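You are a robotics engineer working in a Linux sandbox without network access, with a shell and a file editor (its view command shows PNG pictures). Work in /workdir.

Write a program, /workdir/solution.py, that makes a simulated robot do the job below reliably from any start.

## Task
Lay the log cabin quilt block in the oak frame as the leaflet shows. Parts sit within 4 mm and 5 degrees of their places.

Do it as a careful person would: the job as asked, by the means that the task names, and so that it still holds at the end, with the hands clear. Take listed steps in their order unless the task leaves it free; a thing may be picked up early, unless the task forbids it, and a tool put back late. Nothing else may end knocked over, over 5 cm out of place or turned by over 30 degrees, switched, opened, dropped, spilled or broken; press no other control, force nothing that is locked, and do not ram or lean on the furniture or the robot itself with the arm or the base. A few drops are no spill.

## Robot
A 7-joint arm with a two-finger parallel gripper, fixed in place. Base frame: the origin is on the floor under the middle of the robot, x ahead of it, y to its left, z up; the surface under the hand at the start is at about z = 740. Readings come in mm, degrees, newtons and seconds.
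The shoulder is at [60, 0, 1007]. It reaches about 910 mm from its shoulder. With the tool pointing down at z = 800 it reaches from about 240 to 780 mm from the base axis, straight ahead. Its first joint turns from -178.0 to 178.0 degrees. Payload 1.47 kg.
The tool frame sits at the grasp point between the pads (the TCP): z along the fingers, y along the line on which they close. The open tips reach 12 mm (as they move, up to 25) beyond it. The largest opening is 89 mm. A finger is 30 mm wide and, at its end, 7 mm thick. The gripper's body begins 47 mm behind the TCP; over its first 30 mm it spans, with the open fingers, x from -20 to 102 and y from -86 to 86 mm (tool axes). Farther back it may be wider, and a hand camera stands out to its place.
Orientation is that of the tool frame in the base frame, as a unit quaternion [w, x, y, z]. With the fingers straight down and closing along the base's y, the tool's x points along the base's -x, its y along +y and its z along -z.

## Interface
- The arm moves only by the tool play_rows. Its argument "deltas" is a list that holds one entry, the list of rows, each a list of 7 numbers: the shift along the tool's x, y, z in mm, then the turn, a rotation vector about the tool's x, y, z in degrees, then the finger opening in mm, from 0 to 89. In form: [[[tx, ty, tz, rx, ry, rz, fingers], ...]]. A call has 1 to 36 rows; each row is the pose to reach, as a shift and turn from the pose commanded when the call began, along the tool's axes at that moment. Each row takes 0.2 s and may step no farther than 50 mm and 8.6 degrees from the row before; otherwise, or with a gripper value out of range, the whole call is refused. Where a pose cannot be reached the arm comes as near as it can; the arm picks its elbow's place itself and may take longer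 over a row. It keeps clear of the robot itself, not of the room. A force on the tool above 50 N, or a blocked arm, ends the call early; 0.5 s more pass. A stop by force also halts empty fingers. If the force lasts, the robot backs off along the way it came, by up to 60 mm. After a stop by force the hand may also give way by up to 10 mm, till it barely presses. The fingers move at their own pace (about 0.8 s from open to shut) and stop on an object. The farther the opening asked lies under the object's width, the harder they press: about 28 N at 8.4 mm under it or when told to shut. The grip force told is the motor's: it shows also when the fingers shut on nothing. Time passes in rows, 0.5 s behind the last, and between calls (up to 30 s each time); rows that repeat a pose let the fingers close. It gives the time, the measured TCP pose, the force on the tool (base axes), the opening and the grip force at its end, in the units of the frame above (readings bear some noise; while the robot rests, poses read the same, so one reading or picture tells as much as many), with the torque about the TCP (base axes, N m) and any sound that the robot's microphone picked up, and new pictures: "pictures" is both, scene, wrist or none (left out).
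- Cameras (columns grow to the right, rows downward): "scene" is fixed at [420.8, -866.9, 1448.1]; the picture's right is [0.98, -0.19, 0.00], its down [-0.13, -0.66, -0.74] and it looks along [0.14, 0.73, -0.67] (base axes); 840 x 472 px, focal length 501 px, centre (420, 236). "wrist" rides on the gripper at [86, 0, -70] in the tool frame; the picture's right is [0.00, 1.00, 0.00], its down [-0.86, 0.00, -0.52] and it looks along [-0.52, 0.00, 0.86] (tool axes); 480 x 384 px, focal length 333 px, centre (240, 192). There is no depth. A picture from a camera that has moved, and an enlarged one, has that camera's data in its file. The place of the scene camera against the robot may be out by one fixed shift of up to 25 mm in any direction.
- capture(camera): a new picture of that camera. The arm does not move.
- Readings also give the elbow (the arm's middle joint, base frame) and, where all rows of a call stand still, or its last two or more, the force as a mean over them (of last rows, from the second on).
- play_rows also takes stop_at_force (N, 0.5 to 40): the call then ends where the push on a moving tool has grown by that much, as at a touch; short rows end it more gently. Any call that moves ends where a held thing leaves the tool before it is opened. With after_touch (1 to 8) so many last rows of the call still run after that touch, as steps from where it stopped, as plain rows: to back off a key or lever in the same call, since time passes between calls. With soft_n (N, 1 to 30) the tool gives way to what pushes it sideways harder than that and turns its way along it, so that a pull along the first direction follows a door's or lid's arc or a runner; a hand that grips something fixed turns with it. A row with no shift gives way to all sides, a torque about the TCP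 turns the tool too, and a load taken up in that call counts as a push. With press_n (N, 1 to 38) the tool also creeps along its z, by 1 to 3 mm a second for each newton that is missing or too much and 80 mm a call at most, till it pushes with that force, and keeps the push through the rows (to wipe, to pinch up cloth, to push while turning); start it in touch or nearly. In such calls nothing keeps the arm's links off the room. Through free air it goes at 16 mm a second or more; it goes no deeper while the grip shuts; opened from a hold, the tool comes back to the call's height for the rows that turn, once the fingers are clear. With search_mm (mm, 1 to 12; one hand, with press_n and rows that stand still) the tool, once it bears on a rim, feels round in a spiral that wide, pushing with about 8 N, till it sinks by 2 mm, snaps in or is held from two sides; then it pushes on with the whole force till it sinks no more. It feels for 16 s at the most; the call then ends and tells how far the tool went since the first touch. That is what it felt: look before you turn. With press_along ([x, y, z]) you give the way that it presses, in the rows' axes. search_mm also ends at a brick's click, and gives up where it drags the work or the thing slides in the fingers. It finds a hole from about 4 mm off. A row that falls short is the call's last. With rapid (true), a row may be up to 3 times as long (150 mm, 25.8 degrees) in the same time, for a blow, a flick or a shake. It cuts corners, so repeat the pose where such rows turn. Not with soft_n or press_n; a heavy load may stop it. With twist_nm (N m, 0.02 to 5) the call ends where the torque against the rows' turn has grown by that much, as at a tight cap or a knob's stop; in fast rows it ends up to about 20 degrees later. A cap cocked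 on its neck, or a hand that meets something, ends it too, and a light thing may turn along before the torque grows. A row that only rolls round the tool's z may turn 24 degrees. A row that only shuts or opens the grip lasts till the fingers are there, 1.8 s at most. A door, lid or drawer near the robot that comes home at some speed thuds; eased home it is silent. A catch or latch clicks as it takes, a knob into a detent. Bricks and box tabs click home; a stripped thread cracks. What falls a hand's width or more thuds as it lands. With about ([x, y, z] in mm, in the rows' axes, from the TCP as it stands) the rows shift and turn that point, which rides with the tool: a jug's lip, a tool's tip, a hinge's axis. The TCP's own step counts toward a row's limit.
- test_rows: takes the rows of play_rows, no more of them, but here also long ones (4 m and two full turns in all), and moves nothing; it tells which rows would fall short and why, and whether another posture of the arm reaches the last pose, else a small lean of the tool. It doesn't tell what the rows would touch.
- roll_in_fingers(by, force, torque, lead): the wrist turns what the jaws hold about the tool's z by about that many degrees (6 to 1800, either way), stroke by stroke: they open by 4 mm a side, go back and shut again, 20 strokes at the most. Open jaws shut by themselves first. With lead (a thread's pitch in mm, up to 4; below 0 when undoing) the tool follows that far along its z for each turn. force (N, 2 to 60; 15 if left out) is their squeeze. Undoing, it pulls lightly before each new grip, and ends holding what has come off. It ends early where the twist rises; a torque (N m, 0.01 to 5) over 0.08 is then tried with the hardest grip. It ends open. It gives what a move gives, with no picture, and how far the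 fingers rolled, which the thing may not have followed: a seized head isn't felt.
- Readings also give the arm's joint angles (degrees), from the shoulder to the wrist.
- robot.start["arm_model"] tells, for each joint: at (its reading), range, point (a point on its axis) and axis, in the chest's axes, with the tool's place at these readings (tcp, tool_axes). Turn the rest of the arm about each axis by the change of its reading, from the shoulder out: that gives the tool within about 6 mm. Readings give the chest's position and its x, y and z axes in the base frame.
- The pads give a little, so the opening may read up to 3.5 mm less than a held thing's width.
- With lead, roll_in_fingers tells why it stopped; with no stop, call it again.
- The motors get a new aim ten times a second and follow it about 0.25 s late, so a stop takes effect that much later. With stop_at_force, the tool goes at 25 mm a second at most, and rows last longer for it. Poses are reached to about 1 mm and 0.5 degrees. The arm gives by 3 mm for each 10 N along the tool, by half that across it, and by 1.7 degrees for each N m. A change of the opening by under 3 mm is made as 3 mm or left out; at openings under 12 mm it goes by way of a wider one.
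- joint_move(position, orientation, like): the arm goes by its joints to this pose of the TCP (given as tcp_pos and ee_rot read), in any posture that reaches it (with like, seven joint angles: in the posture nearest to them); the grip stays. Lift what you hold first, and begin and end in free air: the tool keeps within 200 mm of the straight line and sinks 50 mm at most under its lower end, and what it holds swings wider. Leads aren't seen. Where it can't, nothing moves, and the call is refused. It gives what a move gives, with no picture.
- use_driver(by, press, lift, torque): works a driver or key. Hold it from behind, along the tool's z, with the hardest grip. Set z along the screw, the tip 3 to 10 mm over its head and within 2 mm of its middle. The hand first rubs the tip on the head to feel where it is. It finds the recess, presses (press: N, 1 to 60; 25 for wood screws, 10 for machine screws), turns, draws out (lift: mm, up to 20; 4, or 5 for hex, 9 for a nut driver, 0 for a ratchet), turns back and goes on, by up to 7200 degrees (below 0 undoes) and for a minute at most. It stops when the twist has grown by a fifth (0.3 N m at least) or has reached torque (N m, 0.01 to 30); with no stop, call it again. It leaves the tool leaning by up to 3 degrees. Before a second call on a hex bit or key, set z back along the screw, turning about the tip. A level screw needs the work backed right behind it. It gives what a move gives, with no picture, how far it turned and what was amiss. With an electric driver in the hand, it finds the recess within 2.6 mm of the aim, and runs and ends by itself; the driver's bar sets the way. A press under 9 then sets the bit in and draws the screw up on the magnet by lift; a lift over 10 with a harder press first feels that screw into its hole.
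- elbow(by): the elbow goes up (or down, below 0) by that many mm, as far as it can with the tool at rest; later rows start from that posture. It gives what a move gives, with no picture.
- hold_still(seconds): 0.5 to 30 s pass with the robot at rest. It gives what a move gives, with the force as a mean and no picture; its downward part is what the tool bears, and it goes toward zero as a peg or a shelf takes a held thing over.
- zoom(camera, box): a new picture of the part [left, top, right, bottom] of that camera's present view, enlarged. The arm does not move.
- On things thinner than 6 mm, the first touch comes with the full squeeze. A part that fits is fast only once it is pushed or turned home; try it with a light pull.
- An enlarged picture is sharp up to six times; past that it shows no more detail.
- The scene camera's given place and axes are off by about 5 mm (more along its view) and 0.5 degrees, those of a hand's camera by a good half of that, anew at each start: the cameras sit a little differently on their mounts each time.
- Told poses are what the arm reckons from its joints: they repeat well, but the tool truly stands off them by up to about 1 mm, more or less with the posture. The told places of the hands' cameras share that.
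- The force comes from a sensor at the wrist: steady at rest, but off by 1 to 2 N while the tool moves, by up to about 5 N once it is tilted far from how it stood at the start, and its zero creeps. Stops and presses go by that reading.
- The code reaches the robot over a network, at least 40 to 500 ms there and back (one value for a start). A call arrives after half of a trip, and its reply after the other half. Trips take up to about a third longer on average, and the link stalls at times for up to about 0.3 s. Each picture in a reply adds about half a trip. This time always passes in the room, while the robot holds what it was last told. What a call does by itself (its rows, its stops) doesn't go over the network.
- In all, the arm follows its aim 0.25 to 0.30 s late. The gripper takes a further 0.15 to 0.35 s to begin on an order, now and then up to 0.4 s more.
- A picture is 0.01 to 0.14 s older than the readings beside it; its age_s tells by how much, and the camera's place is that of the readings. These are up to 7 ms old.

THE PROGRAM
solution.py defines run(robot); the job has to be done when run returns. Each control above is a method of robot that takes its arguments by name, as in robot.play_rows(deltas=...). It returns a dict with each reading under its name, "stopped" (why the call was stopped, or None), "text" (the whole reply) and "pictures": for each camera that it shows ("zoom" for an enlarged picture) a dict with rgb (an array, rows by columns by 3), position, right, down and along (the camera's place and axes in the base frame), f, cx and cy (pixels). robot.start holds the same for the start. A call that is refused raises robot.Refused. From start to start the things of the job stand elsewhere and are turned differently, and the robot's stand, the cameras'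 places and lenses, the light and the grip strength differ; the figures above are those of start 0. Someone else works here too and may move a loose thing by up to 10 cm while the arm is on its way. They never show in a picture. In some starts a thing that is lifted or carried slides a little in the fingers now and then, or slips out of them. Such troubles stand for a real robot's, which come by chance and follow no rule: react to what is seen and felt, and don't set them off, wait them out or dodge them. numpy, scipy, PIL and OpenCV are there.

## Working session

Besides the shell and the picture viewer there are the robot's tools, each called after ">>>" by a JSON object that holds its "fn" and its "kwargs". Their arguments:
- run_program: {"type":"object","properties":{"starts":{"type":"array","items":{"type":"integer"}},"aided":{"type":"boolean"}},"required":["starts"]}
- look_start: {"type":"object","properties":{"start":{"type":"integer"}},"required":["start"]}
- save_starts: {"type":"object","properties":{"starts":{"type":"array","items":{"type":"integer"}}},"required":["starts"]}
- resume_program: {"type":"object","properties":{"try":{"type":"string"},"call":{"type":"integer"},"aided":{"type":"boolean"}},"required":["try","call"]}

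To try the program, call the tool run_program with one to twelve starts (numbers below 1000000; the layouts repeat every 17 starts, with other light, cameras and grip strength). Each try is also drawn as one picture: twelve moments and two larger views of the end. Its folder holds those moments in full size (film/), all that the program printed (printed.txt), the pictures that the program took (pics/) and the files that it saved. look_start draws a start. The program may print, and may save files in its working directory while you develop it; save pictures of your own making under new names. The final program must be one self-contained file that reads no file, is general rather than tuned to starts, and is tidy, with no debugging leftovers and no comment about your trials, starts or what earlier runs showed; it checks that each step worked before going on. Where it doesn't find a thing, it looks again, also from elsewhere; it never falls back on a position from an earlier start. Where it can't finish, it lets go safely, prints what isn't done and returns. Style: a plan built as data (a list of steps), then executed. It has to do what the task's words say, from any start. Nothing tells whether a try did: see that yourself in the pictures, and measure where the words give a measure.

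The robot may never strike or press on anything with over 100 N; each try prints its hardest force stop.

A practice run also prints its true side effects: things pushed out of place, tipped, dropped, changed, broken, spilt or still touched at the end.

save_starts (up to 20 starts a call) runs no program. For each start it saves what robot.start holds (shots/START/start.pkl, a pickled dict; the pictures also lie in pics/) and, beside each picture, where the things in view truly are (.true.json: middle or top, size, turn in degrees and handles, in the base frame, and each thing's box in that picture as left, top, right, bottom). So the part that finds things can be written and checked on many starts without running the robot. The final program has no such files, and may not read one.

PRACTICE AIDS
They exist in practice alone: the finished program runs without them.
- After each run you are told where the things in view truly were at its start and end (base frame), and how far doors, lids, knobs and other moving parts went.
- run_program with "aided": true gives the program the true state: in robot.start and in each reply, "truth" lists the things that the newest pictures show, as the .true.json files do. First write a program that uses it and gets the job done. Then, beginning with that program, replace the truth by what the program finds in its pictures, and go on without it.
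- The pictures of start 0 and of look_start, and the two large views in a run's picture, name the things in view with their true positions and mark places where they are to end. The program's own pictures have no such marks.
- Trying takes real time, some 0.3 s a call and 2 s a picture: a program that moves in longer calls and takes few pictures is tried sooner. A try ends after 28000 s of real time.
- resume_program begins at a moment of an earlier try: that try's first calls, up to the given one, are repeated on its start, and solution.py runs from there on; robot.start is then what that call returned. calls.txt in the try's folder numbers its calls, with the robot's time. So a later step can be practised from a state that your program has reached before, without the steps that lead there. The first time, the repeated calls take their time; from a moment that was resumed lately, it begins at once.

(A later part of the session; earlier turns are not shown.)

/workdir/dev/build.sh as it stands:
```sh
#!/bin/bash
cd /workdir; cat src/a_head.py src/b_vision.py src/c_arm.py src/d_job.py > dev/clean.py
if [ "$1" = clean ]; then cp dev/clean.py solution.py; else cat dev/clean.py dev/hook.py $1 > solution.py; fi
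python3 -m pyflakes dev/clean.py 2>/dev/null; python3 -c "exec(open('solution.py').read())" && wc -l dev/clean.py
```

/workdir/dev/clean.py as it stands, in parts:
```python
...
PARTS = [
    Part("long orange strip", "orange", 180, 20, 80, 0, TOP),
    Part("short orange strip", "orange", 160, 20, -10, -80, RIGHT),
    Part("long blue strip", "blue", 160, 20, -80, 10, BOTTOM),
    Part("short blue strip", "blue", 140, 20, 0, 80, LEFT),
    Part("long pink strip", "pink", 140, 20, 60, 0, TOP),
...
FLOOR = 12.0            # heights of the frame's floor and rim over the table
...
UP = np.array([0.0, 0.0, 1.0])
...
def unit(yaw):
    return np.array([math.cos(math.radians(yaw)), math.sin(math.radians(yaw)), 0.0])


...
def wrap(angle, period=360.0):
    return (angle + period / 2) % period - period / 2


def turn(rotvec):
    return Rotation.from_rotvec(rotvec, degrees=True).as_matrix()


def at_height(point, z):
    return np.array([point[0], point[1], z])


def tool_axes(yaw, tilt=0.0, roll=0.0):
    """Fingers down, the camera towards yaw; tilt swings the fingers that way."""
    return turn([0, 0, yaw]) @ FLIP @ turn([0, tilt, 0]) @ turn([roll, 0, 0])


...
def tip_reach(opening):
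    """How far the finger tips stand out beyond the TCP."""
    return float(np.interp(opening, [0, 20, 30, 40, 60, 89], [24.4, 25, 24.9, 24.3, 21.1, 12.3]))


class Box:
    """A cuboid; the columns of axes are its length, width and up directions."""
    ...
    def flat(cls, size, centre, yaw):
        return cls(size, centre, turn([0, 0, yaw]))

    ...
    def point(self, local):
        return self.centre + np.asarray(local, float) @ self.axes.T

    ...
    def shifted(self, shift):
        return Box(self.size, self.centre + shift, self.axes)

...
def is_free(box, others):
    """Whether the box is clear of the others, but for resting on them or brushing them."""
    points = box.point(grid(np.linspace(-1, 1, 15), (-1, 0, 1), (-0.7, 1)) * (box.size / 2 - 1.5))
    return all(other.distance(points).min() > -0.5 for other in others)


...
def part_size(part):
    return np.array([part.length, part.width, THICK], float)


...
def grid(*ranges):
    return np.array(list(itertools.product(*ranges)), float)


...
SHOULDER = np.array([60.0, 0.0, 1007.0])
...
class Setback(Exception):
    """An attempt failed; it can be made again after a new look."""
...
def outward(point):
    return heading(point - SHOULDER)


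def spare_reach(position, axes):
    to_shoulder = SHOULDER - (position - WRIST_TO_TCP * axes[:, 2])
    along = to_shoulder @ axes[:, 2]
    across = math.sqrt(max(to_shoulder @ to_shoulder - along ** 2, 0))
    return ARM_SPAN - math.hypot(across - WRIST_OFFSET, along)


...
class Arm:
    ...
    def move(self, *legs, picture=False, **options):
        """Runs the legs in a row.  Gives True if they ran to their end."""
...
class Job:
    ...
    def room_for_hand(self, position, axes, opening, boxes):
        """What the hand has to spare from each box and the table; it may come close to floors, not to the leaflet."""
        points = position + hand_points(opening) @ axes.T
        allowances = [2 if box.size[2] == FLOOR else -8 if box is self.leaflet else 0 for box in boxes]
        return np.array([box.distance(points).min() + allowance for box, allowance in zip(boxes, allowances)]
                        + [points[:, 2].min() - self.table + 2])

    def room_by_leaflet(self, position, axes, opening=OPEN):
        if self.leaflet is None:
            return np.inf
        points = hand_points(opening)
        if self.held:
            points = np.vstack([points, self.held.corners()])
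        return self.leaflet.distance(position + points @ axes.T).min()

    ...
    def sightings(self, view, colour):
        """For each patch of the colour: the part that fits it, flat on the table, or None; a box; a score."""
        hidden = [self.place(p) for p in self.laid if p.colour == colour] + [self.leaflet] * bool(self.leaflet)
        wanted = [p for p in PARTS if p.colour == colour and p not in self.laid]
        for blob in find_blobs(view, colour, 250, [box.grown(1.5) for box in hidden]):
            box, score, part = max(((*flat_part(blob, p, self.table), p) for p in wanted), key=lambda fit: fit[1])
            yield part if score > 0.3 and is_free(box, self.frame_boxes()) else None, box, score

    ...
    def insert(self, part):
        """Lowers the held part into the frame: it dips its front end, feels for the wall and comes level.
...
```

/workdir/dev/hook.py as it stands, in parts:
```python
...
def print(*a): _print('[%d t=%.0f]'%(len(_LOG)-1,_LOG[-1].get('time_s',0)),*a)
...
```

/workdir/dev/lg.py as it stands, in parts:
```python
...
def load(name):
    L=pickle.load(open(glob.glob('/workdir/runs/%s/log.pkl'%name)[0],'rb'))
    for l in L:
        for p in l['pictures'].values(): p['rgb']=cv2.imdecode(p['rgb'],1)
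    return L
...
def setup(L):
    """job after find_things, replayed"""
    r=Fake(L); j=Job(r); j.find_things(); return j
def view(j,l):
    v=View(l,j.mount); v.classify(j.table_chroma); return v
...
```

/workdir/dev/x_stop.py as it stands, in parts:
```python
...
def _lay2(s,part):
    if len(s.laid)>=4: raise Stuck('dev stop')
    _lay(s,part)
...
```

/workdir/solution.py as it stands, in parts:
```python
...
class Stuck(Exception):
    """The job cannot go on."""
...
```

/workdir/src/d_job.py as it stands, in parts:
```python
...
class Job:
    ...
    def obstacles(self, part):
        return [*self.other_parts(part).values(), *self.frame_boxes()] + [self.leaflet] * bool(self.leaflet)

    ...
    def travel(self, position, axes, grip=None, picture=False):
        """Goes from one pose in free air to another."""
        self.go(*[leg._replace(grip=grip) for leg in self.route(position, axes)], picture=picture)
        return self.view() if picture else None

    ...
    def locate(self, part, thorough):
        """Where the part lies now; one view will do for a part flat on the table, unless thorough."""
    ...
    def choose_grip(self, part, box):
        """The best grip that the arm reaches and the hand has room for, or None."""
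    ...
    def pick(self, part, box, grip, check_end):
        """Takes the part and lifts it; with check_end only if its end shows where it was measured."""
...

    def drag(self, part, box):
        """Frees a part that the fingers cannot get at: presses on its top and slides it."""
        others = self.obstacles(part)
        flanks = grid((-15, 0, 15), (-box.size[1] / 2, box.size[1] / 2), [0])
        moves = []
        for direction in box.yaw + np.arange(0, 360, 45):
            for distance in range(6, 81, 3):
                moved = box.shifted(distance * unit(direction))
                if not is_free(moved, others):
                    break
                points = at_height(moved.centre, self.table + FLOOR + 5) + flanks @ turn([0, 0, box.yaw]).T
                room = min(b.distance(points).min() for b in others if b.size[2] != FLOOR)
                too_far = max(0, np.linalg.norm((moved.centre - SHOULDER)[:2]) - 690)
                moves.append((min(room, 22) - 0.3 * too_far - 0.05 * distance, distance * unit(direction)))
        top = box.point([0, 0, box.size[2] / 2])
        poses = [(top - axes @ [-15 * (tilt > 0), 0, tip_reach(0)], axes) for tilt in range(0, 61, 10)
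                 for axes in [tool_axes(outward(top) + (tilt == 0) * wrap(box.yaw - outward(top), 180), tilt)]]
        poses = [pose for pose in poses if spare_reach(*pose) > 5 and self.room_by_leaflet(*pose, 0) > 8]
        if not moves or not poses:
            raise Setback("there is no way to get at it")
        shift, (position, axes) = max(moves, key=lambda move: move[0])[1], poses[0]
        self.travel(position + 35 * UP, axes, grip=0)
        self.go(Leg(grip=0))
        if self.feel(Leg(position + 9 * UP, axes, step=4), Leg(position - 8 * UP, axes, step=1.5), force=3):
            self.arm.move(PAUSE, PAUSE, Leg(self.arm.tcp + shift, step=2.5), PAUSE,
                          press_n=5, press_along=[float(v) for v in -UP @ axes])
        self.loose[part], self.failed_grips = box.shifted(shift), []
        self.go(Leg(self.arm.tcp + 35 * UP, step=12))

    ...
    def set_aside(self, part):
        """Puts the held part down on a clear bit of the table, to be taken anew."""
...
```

>>> {"fn": "run_program", "kwargs": {"starts": [3009,4001,4002,4003,4004,4005,4006,4007,4008,4009,4010,4011]}}

```text
start 3009: the program ran to its end; ended at 884 s after 391 calls; force stops 0; side effects: none; picture: runs/026_start3009/film.png
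truly, at the start (base frame, mm): red square middle [546.0, -507.0, 748.0], turned 26.0 degrees; short yellow strip middle [549.0, 207.0, 748.0], turned 6.0 degrees; long yellow strip middle [573.0, -444.0, 748.0], turned -12.0 degrees; short teal strip middle [545.0, 76.0, 748.0], turned 25.0 degrees; long teal strip middle [692.0, -273.0, 748.0], turned 24.0 degrees; short white strip middle [881.0, 185.0, 748.0], turned -8.0 degrees; long white strip middle [700.0, 137.0, 748.0], turned 0.0 degrees; short green strip middle [596.0, 322.0, 748.0], turned 22.0 degrees; long green strip middle [737.0, -345.0, 748.0], turned -3.0 degrees; short pink strip middle [503.0, -332.0, 748.0], turned -1.0 degrees; long pink strip middle [669.0, -394.0, 748.0], turned -2.0 degrees; short blue strip middle [556.0, 141.0, 748.0], turned -8.0 degrees; long blue strip middle [742.0, 249.0, 748.0], turned 0.0 degrees; short orange strip middle [548.0, -277.0, 748.0], turned -12.0 degrees; long orange strip middle [715.0, 61.0, 748.0], turned 15.0 degrees; oak frame middle [648.0, -100.0, 750.0], turned -90.0 degrees
truly, at the end (base frame, mm): red square middle [621.0, -90.0, 760.0], turned 91.0 degrees; short yellow strip middle [621.0, -121.0, 760.0], turned 0.0 degrees; long yellow strip middle [651.0, -100.0, 760.0], turned -90.0 degrees; short teal strip middle [631.0, -59.0, 760.0], turned 0.0 degrees; long teal strip middle [589.0, -91.0, 760.0], turned -90.0 degrees; short white strip middle [621.0, -141.0, 760.0], turned 0.0 degrees; long white strip middle [671.0, -100.0, 760.0], turned -90.0 degrees; short green strip middle [630.0, -40.0, 760.0], turned 0.0 degrees; long green strip middle [570.0, -91.0, 760.0], turned -90.0 degrees; short pink strip middle [620.0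, -161.0, 760.0], turned 0.0 degrees; long pink strip middle [691.0, -100.0, 760.0], turned -90.0 degrees; short blue strip middle [630.0, -20.0, 760.0], turned 0.0 degrees; long blue strip middle [550.0, -91.0, 760.0], turned -90.0 degrees; short orange strip middle [621.0, -181.0, 760.0], turned 0.0 degrees; long orange strip middle [711.0, -100.0, 760.0], turned -90.0 degrees; oak frame middle [648.0, -100.0, 750.0], turned -90.0 degrees
[148 t=337] short pink strip: it slipped out of the fingers; trying again
[343 t=768] short yellow strip: it slipped out of the fingers; trying again
[391 t=884] The block is laid.

start 4001: the program ran to its end; ended at 841 s after 387 calls; force stops 0; side effects: none; picture: runs/026_start4001/film.png
truly, at the start (base frame, mm): red square middle [478.0, -482.0, 748.0], turned 6.0 degrees; short yellow strip middle [557.0, 229.0, 748.0], turned 23.0 degrees; long yellow strip middle [422.0, -308.0, 748.0], turned -27.0 degrees; short teal strip middle [544.0, 84.0, 748.0], turned -1.0 degrees; long teal strip middle [751.0, -307.0, 748.0], turned -11.0 degrees; short white strip middle [754.0, 264.0, 748.0], turned -10.0 degrees; long white strip middle [700.0, 157.0, 748.0], turned -14.0 degrees; short green strip middle [570.0, 324.0, 748.0], turned -26.0 degrees; long green strip middle [807.0, -355.0, 748.0], turned -1.0 degrees; short pink strip middle [607.0, -357.0, 748.0], turned -1.0 degrees; long pink strip middle [703.0, -399.0, 748.0], turned -1.0 degrees; short blue strip middle [548.0, 143.0, 748.0], turned 2.0 degrees; long blue strip middle [689.0, 214.0, 748.0], turned 5.0 degrees; short orange strip middle [593.0, -301.0, 748.0], turned -3.0 degrees; long orange strip middle [699.0, 70.0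, 748.0], turned 10.0 degrees; oak frame middle [648.0, -100.0, 750.0], turned -90.0 degrees
truly, at the end (base frame, mm): red square middle [621.0, -88.0, 760.0], turned 0.0 degrees; short yellow strip middle [622.0, -120.0, 760.0], turned 0.0 degrees; long yellow strip middle [652.0, -100.0, 760.0], turned -90.0 degrees; short teal strip middle [632.0, -58.0, 760.0], turned 0.0 degrees; long teal strip middle [590.0, -90.0, 760.0], turned -90.0 degrees; short white strip middle [621.0, -140.0, 760.0], turned 0.0 degrees; long white strip middle [672.0, -100.0, 760.0], turned -90.0 degrees; short green strip middle [632.0, -38.0, 760.0], turned 0.0 degrees; long green strip middle [570.0, -90.0, 760.0], turned -90.0 degrees; short pink strip middle [621.0, -160.0, 760.0], turned 0.0 degrees; long pink strip middle [692.0, -100.0, 760.0], turned -90.0 degrees; short blue strip middle [631.0, -19.0, 760.0], turned 0.0 degrees; long blue strip middle [550.0, -90.0, 760.0], turned -90.0 degrees; short orange strip middle [622.0, -180.0, 760.0], turned 0.0 degrees; long orange strip middle [711.0, -99.0, 760.0], turned -90.0 degrees; oak frame middle [649.0, -99.0, 750.0], turned -90.0 degrees
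[108 t=233] long pink strip: it slipped out of the fingers; trying again
[316 t=679] long yellow strip: it slipped out of the fingers; trying again
[387 t=841] The block is laid.

start 4002: the program ran to its end; ended at 948 s after 438 calls; force stops 0; side effects: none; picture: runs/026_start4002/film.png
truly, at the start (base frame, mm): red square middle [579.0, -484.0, 748.0], turned -34.0 degrees; short yellow strip middle [408.0, 164.0, 748.0], turned 1.0 degrees; long yellow strip middle [563.0, -424.0, 748.0], turned 3.0 degrees; short teal strip middle [486.0, 65.0, 748.0], turned 30.0 degrees; long teal strip middle [739.0, -281.0, 748.0], turned -19.0 degrees; short white strip middle [876.0, 268.0, 748.0], turned 22.0 degrees; long white strip middle [701.0, 144.0, 748.0], turned -25.0 degrees; short green strip middle [518.0, 305.0, 748.0], turned -2.0 degrees; long green strip middle [754.0, -356.0, 748.0], turned 18.0 degrees; short pink strip middle [546.0, -381.0, 748.0], turned -2.0 degrees; long pink strip middle [773.0, -420.0, 748.0], turned -3.0 degrees; short blue strip middle [533.0, 164.0, 748.0], turned 3.0 degrees; long blue strip middle [658.0, 229.0, 748.0], turned 14.0 degrees; short orange strip middle [512.0, -292.0, 748.0], turned 18.0 degrees; long orange strip middle [713.0, 78.0, 748.0], turned -4.0 degrees; oak frame middle [648.0, -100.0, 750.0], turned -90.0 degrees
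truly, at the end (base frame, mm): red square middle [619.0, -90.0, 760.0], turned 2.0 degrees; short yellow strip middle [620.0, -122.0, 760.0], turned 0.0 degrees; long yellow strip middle [651.0, -101.0, 760.0], turned -90.0 degrees; short teal strip middle [630.0, -60.0, 760.0], turned 0.0 degrees; long teal strip middle [589.0, -90.0, 760.0], turned -90.0 degrees; short white strip middle [620.0, -141.0, 760.0], turned 0.0 degrees; long white strip middle [670.0, -100.0, 760.0], turned -90.0 degrees; short green strip middle [629.0, -40.0, 760.0], turned 0.0 degrees; long green strip middle [569.0, -91.0, 760.0], turned -90.0 degrees; short pink strip middle [620.0, -161.0, 760.0], turned 0.0 degrees; long pink strip middle [690.0, -101.0, 760.0], turned -90.0 degrees; short blue strip middle [629.0, -20.0, 760.0], turned 0.0 degrees; long blue strip middle [549.0, -91.0, 760.0], turned -90.0 degrees; short orange strip middle [620.0, -181.0, 760.0], turned 0.0 degrees; long orange strip middle [710.0, -100.0, 760.0], turned -90.0 degrees; oak frame middle [647.0, -100.0, 750.0], turned -90.0 degrees
[18 t=51] long orange strip: it slipped out of the fingers; trying again
[147 t=315] short pink strip: it did not go down into its place; trying again
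[184 t=397] short pink strip: it slipped out of the fingers; trying again
[282 t=610] short white strip: there is no way to get at it; trying again
[438 t=948] The block is laid.

start 4003: the program ran to its end; ended at 758 s after 362 calls; force stops 0; side effects: none; picture: runs/026_start4003/film.png
truly, at the start (base frame, mm): red square middle [523.0, -492.0, 748.0], turned -13.0 degrees; short yellow strip middle [511.0, 171.0, 748.0], turned -3.0 degrees; long yellow strip middle [657.0, -405.0, 748.0], turned 32.0 degrees; short teal strip middle [636.0, 148.0, 748.0], turned 22.0 degrees; long teal strip middle [760.0, -254.0, 748.0], turned 19.0 degrees; short white strip middle [622.0, 334.0, 748.0], turned 38.0 degrees; long white strip middle [756.0, 137.0, 748.0], turned 11.0 degrees; short green strip middle [439.0, 242.0, 748.0], turned -2.0 degrees; long green strip middle [738.0, -331.0, 748.0], turned 6.0 degrees; short pink strip middle [524.0, -348.0, 748.0], turned -9.0 degrees; long pink strip middle [779.0, -439.0, 748.0], turned 35.0 degrees; short blue strip middle [505.0, 132.0, 748.0], turned -2.0 degrees; long blue strip middle [669.0, 243.0, 748.0], turned 4.0 degrees; short orange strip middle [563.0, -289.0, 748.0], turned 6.0 degrees; long orange strip middle [707.0, 75.0, 748.0], turned 10.0 degrees; oak frame middle [648.0, -100.0, 750.0], turned -90.0 degrees
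truly, at the end (base frame, mm): red square middle [621.0, -90.0, 760.0], turned 0.0 degrees; short yellow strip middle [622.0, -122.0, 760.0], turned 0.0 degrees; long yellow strip middle [652.0, -102.0, 760.0], turned -90.0 degrees; short teal strip middle [632.0, -60.0, 760.0], turned 0.0 degrees; long teal strip middle [590.0, -91.0, 760.0], turned -90.0 degrees; short white strip middle [622.0, -142.0, 760.0], turned 0.0 degrees; long white strip middle [672.0, -102.0, 760.0], turned -90.0 degrees; short green strip middle [632.0, -40.0, 760.0], turned 0.0 degrees; long green strip middle [570.0, -91.0, 760.0], turned -90.0 degrees; short pink strip middle [621.0, -162.0, 760.0], turned 0.0 degrees; long pink strip middle [692.0, -101.0, 760.0], turned -90.0 degrees; short blue strip middle [631.0, -20.0, 760.0], turned 0.0 degrees; long blue strip middle [551.0, -91.0, 760.0], turned -90.0 degrees; short orange strip middle [621.0, -181.0, 760.0], turned 0.0 degrees; long orange strip middle [712.0, -101.0, 760.0], turned -90.0 degrees; oak frame middle [649.0, -101.0, 750.0], turned -90.0 degrees
[362 t=758] The block is laid.

start 4004: the program ran to its end; ended at 818 s after 358 calls; force stops 0; side effects: none; picture: runs/026_start4004/film.png
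truly, at the start (base frame, mm): red square middle [481.0, -471.0, 748.0], turned 9.0 degrees; short yellow strip middle [517.0, 221.0, 748.0], turned -20.0 degrees; long yellow strip middle [571.0, -404.0, 748.0], turned 1.0 degrees; short teal strip middle [454.0, 49.0, 748.0], turned -11.0 degrees; long teal strip middle [740.0, -275.0, 748.0], turned 0.0 degrees; short white strip middle [776.0, 293.0, 748.0], turned -26.0 degrees; long white strip middle [721.0, 155.0, 748.0], turned 0.0 degrees; short green strip middle [639.0, 328.0, 748.0], turned -33.0 degrees; long green strip middle [767.0, -345.0, 748.0], turned 20.0 degrees; short pink strip middle [550.0, -354.0, 748.0], turned -5.0 degrees; long pink strip middle [748.0, -453.0, 748.0], turned 28.0 degrees; short blue strip middle [508.0, 151.0, 748.0], turned -11.0 degrees; long blue strip middle [681.0, 200.0, 748.0], turned 6.0 degrees; short orange strip middle [577.0, -290.0, 748.0], turned 3.0 degrees; long orange strip middle [696.0, 82.0, 748.0], turned 25.0 degrees; oak frame middle [648.0, -100.0, 750.0], turned -90.0 degrees
truly, at the end (base frame, mm): red square middle [621.0, -89.0, 760.0], turned 0.0 degrees; short yellow strip middle [622.0, -120.0, 760.0], turned 0.0 degrees; long yellow strip middle [652.0, -100.0, 760.0], turned -90.0 degrees; short teal strip middle [632.0, -58.0, 760.0], turned 0.0 degrees; long teal strip middle [590.0, -90.0, 760.0], turned -90.0 degrees; short white strip middle [622.0, -140.0, 760.0], turned 0.0 degrees; long white strip middle [672.0, -100.0, 760.0], turned -90.0 degrees; short green strip middle [631.0, -39.0, 760.0], turned 0.0 degrees; long green strip middle [570.0, -90.0, 760.0], turned -90.0 degrees; short pink strip middle [622.0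, -160.0, 760.0], turned 0.0 degrees; long pink strip middle [692.0, -100.0, 760.0], turned -90.0 degrees; short blue strip middle [631.0, -19.0, 760.0], turned 0.0 degrees; long blue strip middle [550.0, -89.0, 760.0], turned -90.0 degrees; short orange strip middle [622.0, -180.0, 760.0], turned 0.0 degrees; long orange strip middle [712.0, -99.0, 760.0], turned -90.0 degrees; oak frame middle [649.0, -99.0, 750.0], turned -90.0 degrees
[358 t=818] The block is laid.

start 4005: the program ran to its end; ended at 853 s after 370 calls; force stops 0; side effects: none; picture: runs/026_start4005/film.png
truly, at the start (base frame, mm): red square middle [469.0, -477.0, 748.0], turned -40.0 degrees; short yellow strip middle [639.0, 155.0, 748.0], turned -32.0 degrees; long yellow strip middle [580.0, -460.0, 748.0], turned -20.0 degrees; short teal strip middle [566.0, 90.0, 748.0], turned -18.0 degrees; long teal strip middle [718.0, -292.0, 748.0], turned 5.0 degrees; short white strip middle [723.0, 150.0, 748.0], turned 18.0 degrees; long white strip middle [868.0, 130.0, 748.0], turned -11.0 degrees; short green strip middle [450.0, 266.0, 748.0], turned -16.0 degrees; long green strip middle [716.0, -365.0, 748.0], turned 14.0 degrees; short pink strip middle [496.0, -365.0, 748.0], turned -3.0 degrees; long pink strip middle [697.0, -427.0, 748.0], turned 3.0 degrees; short blue strip middle [527.0, 161.0, 748.0], turned 1.0 degrees; long blue strip middle [717.0, 240.0, 748.0], turned 1.0 degrees; short orange strip middle [528.0, -305.0, 748.0], turned -1.0 degrees; long orange strip middle [703.0, 68.0, 748.0], turned -13.0 degrees
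truly, at the end (base frame, mm): red square middle [620.0, -90.0, 760.0], turned 0.0 degrees; short yellow strip middle [621.0, -122.0, 760.0], turned 0.0 degrees; long yellow strip middle [651.0, -101.0, 760.0], turned -90.0 degrees; short teal strip middle [631.0, -60.0, 760.0], turned 0.0 degrees; long teal strip middle [589.0, -91.0, 760.0], turned -90.0 degrees; short white strip middle [620.0, -141.0, 760.0], turned 0.0 degrees; long white strip middle [671.0, -101.0, 760.0], turned -90.0 degrees; short green strip middle [631.0, -40.0, 760.0], turned 0.0 degrees; long green strip middle [569.0, -90.0, 760.0], turned -90.0 degrees; short pink strip middle [621.0, -161.0, 760.0], turned 0.0 degrees; long pink strip middle [691.0, -100.0, 760.0], turned -90.0 degrees; short blue strip middle [630.0, -20.0, 760.0], turned 0.0 degrees; long blue strip middle [550.0, -91.0, 760.0], turned -90.0 degrees; short orange strip middle [621.0, -181.0, 760.0], turned 0.0 degrees; long orange strip middle [711.0, -100.0, 760.0], turned -90.0 degrees; oak frame middle [648.0, -100.0, 750.0], turned -90.0 degrees
[322 t=733] short yellow strip: it slipped out of the fingers; trying again
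[370 t=853] The block is laid.

start 4006: the program ran to its end; ended at 784 s after 367 calls; force stops 0; side effects: none; picture: runs/026_start4006/film.png
truly, at the start (base frame, mm): red square middle [664.0, -377.0, 748.0], turned -16.0 degrees; short yellow strip middle [531.0, 213.0, 748.0], turned -21.0 degrees; long yellow strip middle [571.0, -411.0, 748.0], turned -16.0 degrees; short teal strip middle [489.0, 96.0, 748.0], turned 23.0 degrees; long teal strip middle [759.0, -299.0, 748.0], turned -2.0 degrees; short white strip middle [846.0, 232.0, 748.0], turned 9.0 degrees; long white strip middle [684.0, 167.0, 748.0], turned -8.0 degrees; short green strip middle [517.0, 294.0, 748.0], turned 30.0 degrees; long green strip middle [805.0, -354.0, 748.0], turned -1.0 degrees; short pink strip middle [554.0, -324.0, 748.0], turned 14.0 degrees; long pink strip middle [792.0, -428.0, 748.0], turned 14.0 degrees; short blue strip middle [499.0, 156.0, 748.0], turned 11.0 degrees; long blue strip middle [680.0, 225.0, 748.0], turned -5.0 degrees; short orange strip middle [600.0, -258.0, 748.0], turned 1.0 degrees; long orange strip middle [716.0, 89.0, 748.0], turned 12.0 degrees
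truly, at the end (base frame, mm): red square middle [619.0, -91.0, 760.0], turned 1.0 degrees; short yellow strip middle [620.0, -122.0, 760.0], turned 0.0 degrees; long yellow strip middle [651.0, -102.0, 760.0], turned -90.0 degrees; short teal strip middle [630.0, -60.0, 760.0], turned 0.0 degrees; long teal strip middle [589.0, -91.0, 760.0], turned -90.0 degrees; short white strip middle [620.0, -142.0, 760.0], turned 0.0 degrees; long white strip middle [670.0, -102.0, 760.0], turned -90.0 degrees; short green strip middle [630.0, -40.0, 760.0], turned 0.0 degrees; long green strip middle [569.0, -91.0, 760.0], turned -90.0 degrees; short pink strip middle [620.0, -161.0, 760.0], turned 0.0 degrees; long pink strip middle [690.0, -101.0, 760.0], turned -90.0 degrees; short blue strip middle [629.0, -20.0, 760.0], turned 0.0 degrees; long blue strip middle [549.0, -91.0, 760.0], turned -90.0 degrees; short orange strip middle [620.0, -181.0, 760.0], turned 0.0 degrees; long orange strip middle [710.0, -101.0, 760.0], turned -90.0 degrees; oak frame middle [647.0, -101.0, 750.0], turned -90.0 degrees
[175 t=372] short green strip: it is not where it was; trying again
[367 t=784] The block is laid.

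start 4007: the program ran to its end; ended at 1001 s after 402 calls; force stops 0; side effects: none; picture: runs/026_start4007/film.png
truly, at the start (base frame, mm): red square middle [478.0, -491.0, 748.0], turned -23.0 degrees; short yellow strip middle [475.0, 117.0, 748.0], turned 29.0 degrees; long yellow strip middle [449.0, -403.0, 748.0], turned 10.0 degrees; short teal strip middle [443.0, 28.0, 748.0], turned 26.0 degrees; long teal strip middle [699.0, -279.0, 748.0], turned 17.0 degrees; short white strip middle [777.0, 310.0, 748.0], turned -1.0 degrees; long white strip middle [750.0, 155.0, 748.0], turned 0.0 degrees; short green strip middle [575.0, 309.0, 748.0], turned -27.0 degrees; long green strip middle [726.0, -353.0, 748.0], turned -7.0 degrees; short pink strip middle [572.0, -357.0, 748.0], turned -11.0 degrees; long pink strip middle [806.0, -412.0, 748.0], turned -12.0 degrees; short blue strip middle [591.0, 143.0, 748.0], turned 2.0 degrees; long blue strip middle [684.0, 209.0, 748.0], turned 14.0 degrees; short orange strip middle [563.0, -288.0, 748.0], turned 16.0 degrees; long orange strip middle [729.0, 97.0, 748.0], turned -4.0 degrees; oak frame middle [648.0, -100.0, 750.0], turned -90.0 degrees
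truly, at the end (base frame, mm): red square middle [619.0, -90.0, 760.0], turned 0.0 degrees; short yellow strip middle [621.0, -122.0, 760.0], turned 0.0 degrees; long yellow strip middle [651.0, -101.0, 760.0], turned -90.0 degrees; short teal strip middle [631.0, -60.0, 760.0], turned 0.0 degrees; long teal strip middle [589.0, -92.0, 760.0], turned -90.0 degrees; short white strip middle [620.0, -142.0, 760.0], turned 0.0 degrees; long white strip middle [671.0, -101.0, 760.0], turned -90.0 degrees; short green strip middle [630.0, -40.0, 760.0], turned 0.0 degrees; long green strip middle [569.0, -92.0, 760.0], turned -90.0 degrees; short pink strip middle [621.0, -162.0, 760.0], turned 0.0 degrees; long pink strip middle [691.0, -102.0, 760.0], turned -90.0 degrees; short blue strip middle [630.0, -20.0, 760.0], turned 0.0 degrees; long blue strip middle [550.0, -91.0, 760.0], turned -90.0 degrees; short orange strip middle [620.0, -181.0, 760.0], turned 0.0 degrees; long orange strip middle [711.0, -101.0, 760.0], turned -90.0 degrees; oak frame middle [648.0, -101.0, 750.0], turned -90.0 degrees
[15 t=46] long orange strip: the fingers met something on the way down; trying again
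[38 t=102] long orange strip: it slipped out of the fingers; trying again
[141 t=356] long pink strip: it slipped out of the fingers; trying again
[402 t=1001] The block is laid.

start 4008: the program ran to its end; ended at 808 s after 356 calls; force stops 0; side effects: none; picture: runs/026_start4008/film.png
truly, at the start (base frame, mm): red square middle [456.0, -447.0, 748.0], turned -14.0 degrees; short yellow strip middle [529.0, 263.0, 748.0], turned 37.0 degrees; long yellow strip middle [468.0, -292.0, 748.0], turned -28.0 degrees; short teal strip middle [486.0, 91.0, 748.0], turned -28.0 degrees; long teal strip middle [761.0, -291.0, 748.0], turned 13.0 degrees; short white strip middle [849.0, 235.0, 748.0], turned -27.0 degrees; long white strip middle [738.0, 151.0, 748.0], turned 1.0 degrees; short green strip middle [607.0, 326.0, 748.0], turned -17.0 degrees; long green strip middle [740.0, -348.0, 748.0], turned -3.0 degrees; short pink strip middle [496.0, -354.0, 748.0], turned -3.0 degrees; long pink strip middle [775.0, -416.0, 748.0], turned -17.0 degrees; short blue strip middle [569.0, 159.0, 748.0], turned 1.0 degrees; long blue strip middle [657.0, 220.0, 748.0], turned -16.0 degrees; short orange strip middle [606.0, -271.0, 748.0], turned 24.0 degrees; long orange strip middle [704.0, 94.0, 748.0], turned -12.0 degrees; oak frame middle [648.0, -100.0, 750.0], turned -90.0 degrees
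truly, at the end (base frame, mm): red square middle [622.0, -88.0, 760.0], turned 1.0 degrees; short yellow strip middle [622.0, -120.0, 760.0], turned 0.0 degrees; long yellow strip middle [652.0, -100.0, 760.0], turned -90.0 degrees; short teal strip middle [631.0, -58.0, 760.0], turned 0.0 degrees; long teal strip middle [590.0, -90.0, 760.0], turned -90.0 degrees; short white strip middle [622.0, -140.0, 760.0], turned 0.0 degrees; long white strip middle [672.0, -100.0, 760.0], turned -90.0 degrees; short green strip middle [631.0, -39.0, 760.0], turned 0.0 degrees; long green strip middle [570.0, -90.0, 760.0], turned -90.0 degrees; short pink strip middle [622.0, -160.0, 760.0], turned 0.0 degrees; long pink strip middle [692.0, -99.0, 760.0], turned -90.0 degrees; short blue strip middle [631.0, -19.0, 760.0], turned 0.0 degrees; long blue strip middle [550.0, -90.0, 760.0], turned -90.0 degrees; short orange strip middle [622.0, -180.0, 760.0], turned 0.0 degrees; long orange strip middle [711.0, -99.0, 760.0], turned -90.0 degrees; oak frame middle [648.0, -99.0, 750.0], turned -90.0 degrees
[146 t=327] long green strip: the fingers met something on the way down; trying again
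[356 t=808] The block is laid.

start 4009: the program ran to its end; ended at 922 s after 370 calls; force stops 0; side effects: none; picture: runs/026_start4009/film.png
truly, at the start (base frame, mm): red square middle [535.0, -524.0, 748.0], turned 3.0 degrees; short yellow strip middle [474.0, 229.0, 748.0], turned 4.0 degrees; long yellow strip middle [483.0, -404.0, 748.0], turned 2.0 degrees; short teal strip middle [563.0, 57.0, 748.0], turned -11.0 degrees; long teal strip middle [695.0, -277.0, 748.0], turned -38.0 degrees; short white strip middle [817.0, 287.0, 748.0], turned -34.0 degrees; long white strip middle [731.0, 175.0, 748.0], turned 4.0 degrees; short green strip middle [501.0, 295.0, 748.0], turned 10.0 degrees; long green strip middle [731.0, -370.0, 748.0], turned 14.0 degrees; short pink strip middle [482.0, -346.0, 748.0], turned -1.0 degrees; long pink strip middle [730.0, -448.0, 748.0], turned -24.0 degrees; short blue strip middle [518.0, 152.0, 748.0], turned -11.0 degrees; long blue strip middle [668.0, 230.0, 748.0], turned 0.0 degrees; short orange strip middle [533.0, -307.0, 748.0], turned 2.0 degrees; long orange strip middle [727.0, 87.0, 748.0], turned 21.0 degrees; oak frame middle [648.0, -100.0, 750.0], turned -90.0 degrees
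truly, at the end (base frame, mm): red square middle [621.0, -90.0, 760.0], turned 0.0 degrees; short yellow strip middle [621.0, -122.0, 760.0], turned 0.0 degrees; long yellow strip middle [651.0, -101.0, 760.0], turned -90.0 degrees; short teal strip middle [629.0, -60.0, 760.0], turned 0.0 degrees; long teal strip middle [589.0, -92.0, 760.0], turned -90.0 degrees; short white strip middle [621.0, -142.0, 760.0], turned 0.0 degrees; long white strip middle [671.0, -101.0, 760.0], turned -90.0 degrees; short green strip middle [630.0, -40.0, 760.0], turned 0.0 degrees; long green strip middle [569.0, -92.0, 760.0], turned -90.0 degrees; short pink strip middle [621.0, -161.0, 760.0], turned 0.0 degrees; long pink strip middle [691.0, -101.0, 760.0], turned -90.0 degrees; short blue strip middle [630.0, -20.0, 760.0], turned 0.0 degrees; long blue strip middle [550.0, -91.0, 760.0], turned -90.0 degrees; short orange strip middle [621.0, -181.0, 760.0], turned 0.0 degrees; long orange strip middle [711.0, -101.0, 760.0], turned -90.0 degrees; oak frame middle [648.0, -101.0, 750.0], turned -90.0 degrees
[220 t=535] short white strip: it slipped out of the fingers; trying again
[231 t=567] short white strip: the fingers did not close on it as planned; trying again
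[370 t=921] The block is laid.

start 4010: the program ran to its end; ended at 920 s after 411 calls; force stops 0; side effects: none; picture: runs/026_start4010/film.png
truly, at the start (base frame, mm): red square middle [508.0, -480.0, 748.0], turned -11.0 degrees; short yellow strip middle [455.0, 209.0, 748.0], turned -16.0 degrees; long yellow strip middle [544.0, -406.0, 748.0], turned -35.0 degrees; short teal strip middle [433.0, 0.0, 748.0], turned -5.0 degrees; long teal strip middle [733.0, -289.0, 748.0], turned 1.0 degrees; short white strip middle [832.0, 254.0, 748.0], turned -19.0 degrees; long white strip middle [755.0, 149.0, 748.0], turned -2.0 degrees; short green strip middle [545.0, 271.0, 748.0], turned -16.0 degrees; long green strip middle [803.0, -372.0, 748.0], turned -26.0 degrees; short pink strip middle [566.0, -340.0, 748.0], turned 2.0 degrees; long pink strip middle [761.0, -451.0, 748.0], turned 1.0 degrees; short blue strip middle [577.0, 149.0, 748.0], turned -3.0 degrees; long blue strip middle [668.0, 204.0, 748.0], turned 10.0 degrees; short orange strip middle [580.0, -296.0, 748.0], turned -3.0 degrees; long orange strip middle [704.0, 85.0, 748.0], turned -12.0 degrees; oak frame middle [648.0, -100.0, 750.0], turned -90.0 degrees
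truly, at the end (base frame, mm): red square middle [621.0, -90.0, 760.0], turned 0.0 degrees; short yellow strip middle [621.0, -122.0, 760.0], turned 0.0 degrees; long yellow strip middle [651.0, -102.0, 760.0], turned -90.0 degrees; short teal strip middle [631.0, -60.0, 760.0], turned 0.0 degrees; long teal strip middle [589.0, -91.0, 760.0], turned -90.0 degrees; short white strip middle [621.0, -142.0, 760.0], turned 0.0 degrees; long white strip middle [671.0, -102.0, 760.0], turned -90.0 degrees; short green strip middle [630.0, -40.0, 760.0], turned 0.0 degrees; long green strip middle [569.0, -92.0, 760.0], turned -90.0 degrees; short pink strip middle [621.0, -162.0, 760.0], turned 0.0 degrees; long pink strip middle [691.0, -101.0, 760.0], turned -90.0 degrees; short blue strip middle [630.0, -20.0, 760.0], turned 0.0 degrees; long blue strip middle [550.0, -91.0, 760.0], turned -90.0 degrees; short orange strip middle [621.0, -181.0, 760.0], turned 0.0 degrees; long orange strip middle [711.0, -101.0, 760.0], turned -90.0 degrees; oak frame middle [648.0, -101.0, 750.0], turned -90.0 degrees
[180 t=399] short green strip: it slipped out of the fingers; trying again
[212 t=472] long white strip: it slipped out of the fingers; trying again
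[357 t=790] short yellow strip: it slipped out of the fingers; trying again
[411 t=920] The block is laid.

start 4011: the program ran to its end; ended at 861 s after 371 calls; force stops 0; side effects: none; picture: runs/026_start4011/film.png
truly, at the start (base frame, mm): red square middle [486.0, -491.0, 748.0], turned -20.0 degrees; short yellow strip middle [416.0, 126.0, 748.0], turned -9.0 degrees; long yellow strip middle [580.0, -446.0, 748.0], turned 31.0 degrees; short teal strip middle [491.0, 71.0, 748.0], turned 29.0 degrees; long teal strip middle [693.0, -283.0, 748.0], turned -4.0 degrees; short white strip middle [820.0, 308.0, 748.0], turned 26.0 degrees; long white strip middle [704.0, 186.0, 748.0], turned 0.0 degrees; short green strip middle [520.0, 291.0, 748.0], turned 8.0 degrees; long green strip middle [738.0, -342.0, 748.0], turned 12.0 degrees; short pink strip middle [562.0, -344.0, 748.0], turned -12.0 degrees; long pink strip middle [703.0, -408.0, 748.0], turned -8.0 degrees; short blue strip middle [552.0, 170.0, 748.0], turned -11.0 degrees; long blue strip middle [714.0, 226.0, 748.0], turned -2.0 degrees; short orange strip middle [498.0, -284.0, 748.0], turned -4.0 degrees; long orange strip middle [713.0, 73.0, 748.0], turned 20.0 degrees; oak frame middle [648.0, -100.0, 750.0], turned -90.0 degrees
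truly, at the end (base frame, mm): red square middle [620.0, -89.0, 760.0], turned 1.0 degrees; short yellow strip middle [621.0, -121.0, 760.0], turned 0.0 degrees; long yellow strip middle [651.0, -100.0, 760.0], turned -90.0 degrees; short teal strip middle [631.0, -59.0, 760.0], turned 0.0 degrees; long teal strip middle [589.0, -91.0, 760.0], turned -90.0 degrees; short white strip middle [621.0, -141.0, 760.0], turned 0.0 degrees; long white strip middle [671.0, -100.0, 760.0], turned -90.0 degrees; short green strip middle [631.0, -39.0, 760.0], turned 0.0 degrees; long green strip middle [569.0, -90.0, 760.0], turned -90.0 degrees; short pink strip middle [621.0, -161.0, 760.0], turned 0.0 degrees; long pink strip middle [691.0, -100.0, 760.0], turned -90.0 degrees; short blue strip middle [630.0, -20.0, 760.0], turned 0.0 degrees; long blue strip middle [550.0, -91.0, 760.0], turned -90.0 degrees; short orange strip middle [621.0, -181.0, 760.0], turned 0.0 degrees; long orange strip middle [711.0, -100.0, 760.0], turned -90.0 degrees; oak frame middle [648.0, -100.0, 750.0], turned -90.0 degrees
[130 t=299] short pink strip: it slipped out of the fingers; trying again
[371 t=861] The block is laid.
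```

```bash
cd /workdir && python3 dev/lg.py 026_start4002 279 300 | cut -c1-120; echo; python3 dev/lg.py 026_start4007 12 17; echo; python3 dev/lg.py 026_start4008 143 148; echo;  python3 dev/lg.py 026_start4009 228 232
```

```text
279 push_home/go 8  648.4 -100.1 812.0 -89.8 -0.1 -0.1 F -0.9 -0.1 0.2 w 0.0 
280 travel/go 3 P 670.4 -123.8 876.6 -89.7 0.0 0.2 F -0.4 -0.2 0.3 w 88.9 
281 travel/go 13 P 694.6 -103.1 872.0 -9.1 0.0 -0.1 F -0.7 0.0 0.4 w 88.9 
282 travel/go 11 P 837.1 257.0 903.6 18.1 32.0 0.2 F -0.7 0.6 -0.6 w 88.9 
283 back_off/rise_to 1  837.1 256.5 903.6 18.1 31.9 0.2 F -0.6 0.7 -0.6 w 88.9 
284 travel/go 2 P 837.3 255.5 900.6 18.1 32.4 0.2 F -0.5 0.6 -0.4 w 88.9 
285 travel/go 2 P 836.2 256.1 885.3 18.4 31.8 -0.3 F -0.7 0.6 -0.8 w 88.9 
286 travel/go 18 P 811.5 283.6 875.9 112.7 -1.9 -24.0 F -0.7 0.4 0.0 w 88.9 
287 travel/go 18 P 836.8 256.2 885.6 18.3 31.9 -0.1 F -0.8 0.5 -0.9 w 88.9 
288 travel/go 18 P 832.8 216.8 875.2 -76.7 -2.0 23.7 F -0.7 0.3 -0.7 w 88.9 
289 travel/go 19  861.4 264.4 816.7 18.8 60.4 -0.3 F -1.2 1.4 -1.6 w 0.0 
290 drag/go 1  861.2 264.8 816.5 18.8 60.3 -0.3 F -1.4 1.3 -1.6 w 0.0 
291 drag/feel 19  862.7 264.1 781.3 18.2 59.9 0.0 F -1.4 1.3 -0.9 w 0.0 TOUCH
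292 attempt/drag 35  792.9 235.4 781.2 18.3 60.9 -0.1 F 1.7 2.4 5.6 w 0.0 
293 drag/go 3  790.8 234.6 808.4 18.2 59.9 0.0 F -1.4 1.0 -1.6 w 0.0 
294 travel/go 7 P 793.9 236.6 906.6 18.0 20.1 0.2 F -0.4 0.3 -0.3 w 88.9 
295 travel/go 3 P 782.0 229.2 835.0 21.8 18.2 0.1 F -0.8 0.2 -0.2 w 69.9 
296 pick/go 4  781.0 229.5 797.9 22.5 17.8 -0.4 F -0.7 0.2 -0.2 w 33.8 
297 pick/feel 7  782.3 230.3 772.4 22.1 18.1 0.1 F -0.3 0.3 0.0 w 33.8 
298 pick/go 2  781.7 230.5 772.6 22.2 18.1 0.1 F -0.6 0.1 0.2 w 20.1 
299 pick/go 4  781.6 230.3 814.1 22.1 18.0 0.1 F -0.8 0.0 -0.8 w 20.1 

12 travel/go 7 P 720.4 96.8 905.4 8.0 20.0 -0.0 F -0.1 0.0 -0.1 w 88.4 
13 travel/go 5 P 750.2 95.8 830.9 -3.7 -0.0 0.1 F 0.1 0.1 -0.2 w 69.6 
14 pick/go 4  751.0 95.8 795.4 -3.6 0.1 0.1 F 0.0 -0.1 -0.1 w 33.6 
15 pick/feel 7  750.5 96.3 780.5 -3.6 0.1 0.1 F -0.3 -0.1 0.9 w 33.6 TOUCH
16 back_off/rise_to 4  750.0 96.1 813.4 -3.6 0.1 0.1 F 0.1 0.1 -0.4 w 33.6 

143 travel/go 19 P 732.1 -343.8 906.2 -27.1 19.7 -0.2 F -0.1 -0.7 -0.2 w 88.4 
144 travel/go 6 P 687.5 -347.5 830.9 -2.6 -0.0 0.1 F 0.1 -0.6 -1.0 w 69.7 
145 pick/go 4  688.5 -346.5 795.5 -2.1 0.1 0.1 F -0.1 -0.3 -0.2 w 33.7 
146 pick/feel 7  688.1 -346.8 780.9 -2.6 -0.2 -0.2 F 0.0 -0.5 -0.2 w 33.7 TOUCH
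147 back_off/rise_to 4  688.2 -347.0 813.3 -2.6 -0.3 -0.2 F -0.5 -0.3 -0.4 w 33.7 

228 pick/go 4  789.1 287.2 807.3 -27.8 27.0 0.1 F 0.6 -0.6 0.1 w 38.4 
229 pick/feel 7  789.0 287.2 782.0 -27.7 26.9 -0.0 F 1.0 -0.7 0.2 w 38.4 
230 pick/go 2  789.0 287.4 782.3 -27.7 26.9 -0.0 F 0.9 -0.8 0.3 w 0.0 
231 pick/go 1  789.0 287.4 782.4 -27.8 27.0 0.1 F 1.0 -0.7 0.4 w 38.9 
```

```bash
cd /workdir && cat > dev/t15.py <<'EOF'
import sys; sys.path.insert(0,'/workdir/dev')
from lg import *
for name,pairs,part in (('026_start4007',(13,17),PARTS[0]),('026_start4008',(144,148),PARTS[6]),('026_start4009',(227,233),PARTS[9])):
    L=load(name); j=setup(L)
    for i in pairs:
        while not L[i]['pictures']: i+=1
        print(name,i,[(p and p.name,b.centre.round(1).tolist(),round(b.yaw),round(s,2)) for p,b,s in j.sightings(view(j,L[i]),part.colour) if p==part])
L=load('026_start4002'); j=setup(L); part=PARTS[9]; j.laid=PARTS[:9]
for p in j.laid: del j.loose[p]
box=j.loose[part]; print(box.centre,box.yaw,j.leaflet.centre,j.leaflet.yaw)
top=box.point([0,0,8])
for back in (0,12,24):
  for tilt in range(20,81,10):
    axes=tool_axes(outward(top),tilt); pos=top-back*box.axes[:,0]-axes@[-15,0,tip_reach(0)]
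    print(back,tilt,round(spare_reach(pos,axes),1),round(spare_reach(pos+35*UP,axes),1),round(j.room_by_leaflet(pos,axes,0),1),round(j.room_for_hand(pos,axes,0,[])[-1],1),end=' | ')
  print()
EOF
python3 dev/t15.py
```

```text
026_start4007 13 [('long orange strip', [728.1, 97.6, 747.9], -4, 0.97)]
026_start4007 17 []
026_start4008 144 []
026_start4008 148 [('long green strip', [649.3, -369.6, 748.1], -3, 1.0)]
026_start4009 227 [('short white strip', [797.7, 280.6, 748.3], -39, 0.45)]
026_start4009 233 [('short white strip', [866.4, 280.8, 748.3], -40, 0.35)]
[874.96503892 269.4057383  748.1       ] 22.112019614254052 [1038.48659732    5.48805509  815.47044991] -1.6860062592751475
0 20 -59.6 -59.6 -1.7 18.0 | 0 30 -22.6 -21.1 -5.6 18.0 | 0 40 6.4 9.9 3.5 18.0 | 0 50 25.3 31.2 6.2 18.0 | 0 60 32.6 41.3 8.5 18.0 | 0 70 27.8 39.1 7.3 18.0 | 0 80 31.3 36.8 5.3 6.9 | 
12 20 -47.6 -47.7 -6.5 18.0 | 12 30 -10.7 -9.1 4.2 18.0 | 12 40 18.2 21.8 3.7 18.0 | 12 50 37.0 43.1 13.3 18.0 | 12 60 44.2 52.9 16.9 18.0 | 12 70 39.0 50.5 16.0 18.0 | 12 80 43.1 48.7 13.9 6.9 | 
24 20 -35.7 -35.7 0.9 18.0 | 24 30 1.3 2.8 0.2 18.0 | 24 40 30.1 33.8 3.2 18.0 | 24 50 48.7 54.9 19.5 18.0 | 24 60 55.6 64.6 19.1 18.0 | 24 70 50.2 61.9 18.6 18.0 | 24 80 54.8 60.5 17.9 6.9 | 
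```

```bash
cd /workdir && python3 - <<'EOF'
s=open('src/d_job.py').read()
a=s.index("    def drag(self, part, box):"); b=s.index("        self.travel(position + 35 * UP, axes, grip=0)")
new='''    def drag_shift(self, part, box):
        """The slide that leaves the part with the most room beside it and within reach, or None."""
        others = self.obstacles(part)
        flanks = grid((-15, 0, 15), (-box.size[1] / 2, box.size[1] / 2), [0])
        moves = [(-np.inf, None)]
        for direction in box.yaw + np.arange(0, 360, 45):
            for distance in range(6, 81, 3):
                moved = box.shifted(distance * unit(direction))
                if not is_free(moved, others):
                    break
                points = at_height(moved.centre, self.table + FLOOR + 5) + flanks @ turn([0, 0, box.yaw]).T
                room = min(b.distance(points).min() for b in others if b.size[2] != FLOOR)
                too_far = max(0, np.linalg.norm((moved.centre - SHOULDER)[:2]) - 690)
                moves.append((min(room, 22) - 0.3 * too_far - 0.05 * distance, distance * unit(direction)))
        return max(moves, key=lambda move: move[0])[1]

    def drag_pose(self, box):
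        """A tool pose with the shut tips on the part's top, at its middle or else near an end; or None."""
        for end, tilt in itertools.product((0, -1, 1), range(0, 61, 10)):
            top = box.point([end * (box.size[0] / 2 - 14), 0, box.size[2] / 2])
            axes = tool_axes(outward(top) + (tilt == 0) * wrap(box.yaw - outward(top), 180), tilt)
            position = top - axes @ [-15 * (tilt > 0), 0, tip_reach(0)]
            if spare_reach(position, axes) > 5 and self.room_by_leaflet(position, axes, 0) > 8:
                return position, axes
        return None

    def drag(self, part, box):
        """Frees a part that the fingers cannot get at: presses on its top and slides it."""
        shift, pose = self.drag_shift(part, box), self.drag_pose(box)
        if shift is None or pose is None:
            raise Setback("there is no way to get at it")
        position, axes = pose
'''
s=s[:a]+new+s[b:]
open('src/d_job.py','w').write(s)
EOF
dev/build.sh clean
cat > dev/t16.py <<'EOF'
import sys; sys.path.insert(0,'/workdir/dev')
from lg import *
L=load('026_start4002'); j=setup(L); part=PARTS[9]; j.laid=PARTS[:9]; j.loose={}
print('G grip, d drag at middle, e drag at end, . none, L in leaflet; rows y, columns x 780..980')
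rng=np.random.default_rng(0)
for y in range(380,-501,-40):
    row=''
    for x in range(780,981,20):
        box=Box.flat(part_size(part),[x,y,j.table+8],rng.uniform(-40,40))
        if not is_free(box,j.obstacles(part)): row+='L'; continue
        if j.choose_grip(part,box): row+='G'; continue
        p=j.drag_pose(box)
        row+='.' if p is None or j.drag_shift(part,box) is None else 'd' if np.linalg.norm((p[0]+p[1]@[-15,0,tip_reach(0)]-box.centre)[:2])<5 else 'e'
    print('%5d'%y,row)
EOF
timeout 570 python3 dev/t16.py
```

```text
1437 dev/clean.py
G grip, d drag at middle, e drag at end, . none, L in leaflet; rows y, columns x 780..980
  380 GGGdGG.....
  340 GGGGGGG....
  300 GGGGGGGG...
  260 GGGGd.G....
  220 GGLLLLLLLLL
  180 GGLLLLLLLLL
  140 GGLLLLLLLLL
  100 GGLLLLLLLLL
   60 GLLLLLLLLLL
   20 LLLLLLLLLLL
  -20 LLLLLLLLLLL
  -60 GLLLLLLLLLL
 -100 LLLLLLLLLLL
 -140 GLLLLLLLLLL
 -180 LLLLLLLLLLL
 -220 LGLL.LLLLLL
 -260 GGGGGG.....
 -300 GGGGGGG....
 -340 GGGGGGG....
 -380 GGGGGG.....
 -420 GGGG.......
 -460 GGeG.......
 -500 GG.........
```

```bash
cd /workdir && cat > dev/x_end.py <<'EOF'

# off-centre drag of the far strip, then set it aside
import inspect as _in
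_src=open('solution.py').read()
_a=_src.index("    def drag_pose(self"); _b=_src.index("    def drag(self")
import textwrap as _tw
exec(_tw.dedent(_src[_a:_b]).replace("(0, -1, 1)","(-1, 1)"))
Job.drag_pose=drag_pose
def _lay2(s,part):
    part=s.part=PARTS[9]
    box=s.locate(part,False); print('before',box.centre.round(1),round(box.yaw))
    s.drag(part,box)
    box=s.locate(part,False); print('after',box.centre.round(1),round(box.yaw))
    g=s.choose_grip(part,box); s.pick(part,box,g,False); s.set_aside(part)
    raise Stuck('dev stop')
Job.lay=_lay2
EOF
sed -i "s#_src=open('solution.py').read()#_src=_SRC#" dev/x_end.py
python3 - <<'EOF'
s=open('/workdir/src/d_job.py').read(); a=s.index("    def drag_pose(self"); b=s.index("    def drag(self")
t=open('/workdir/dev/x_end.py').read()
open('/workdir/dev/x_end.py','w').write('\n_SRC='+repr(s[a:b]+"    def drag(self")+'\n'+t)
EOF
dev/build.sh dev/x_end.py
```

```text
1437 dev/clean.py
```

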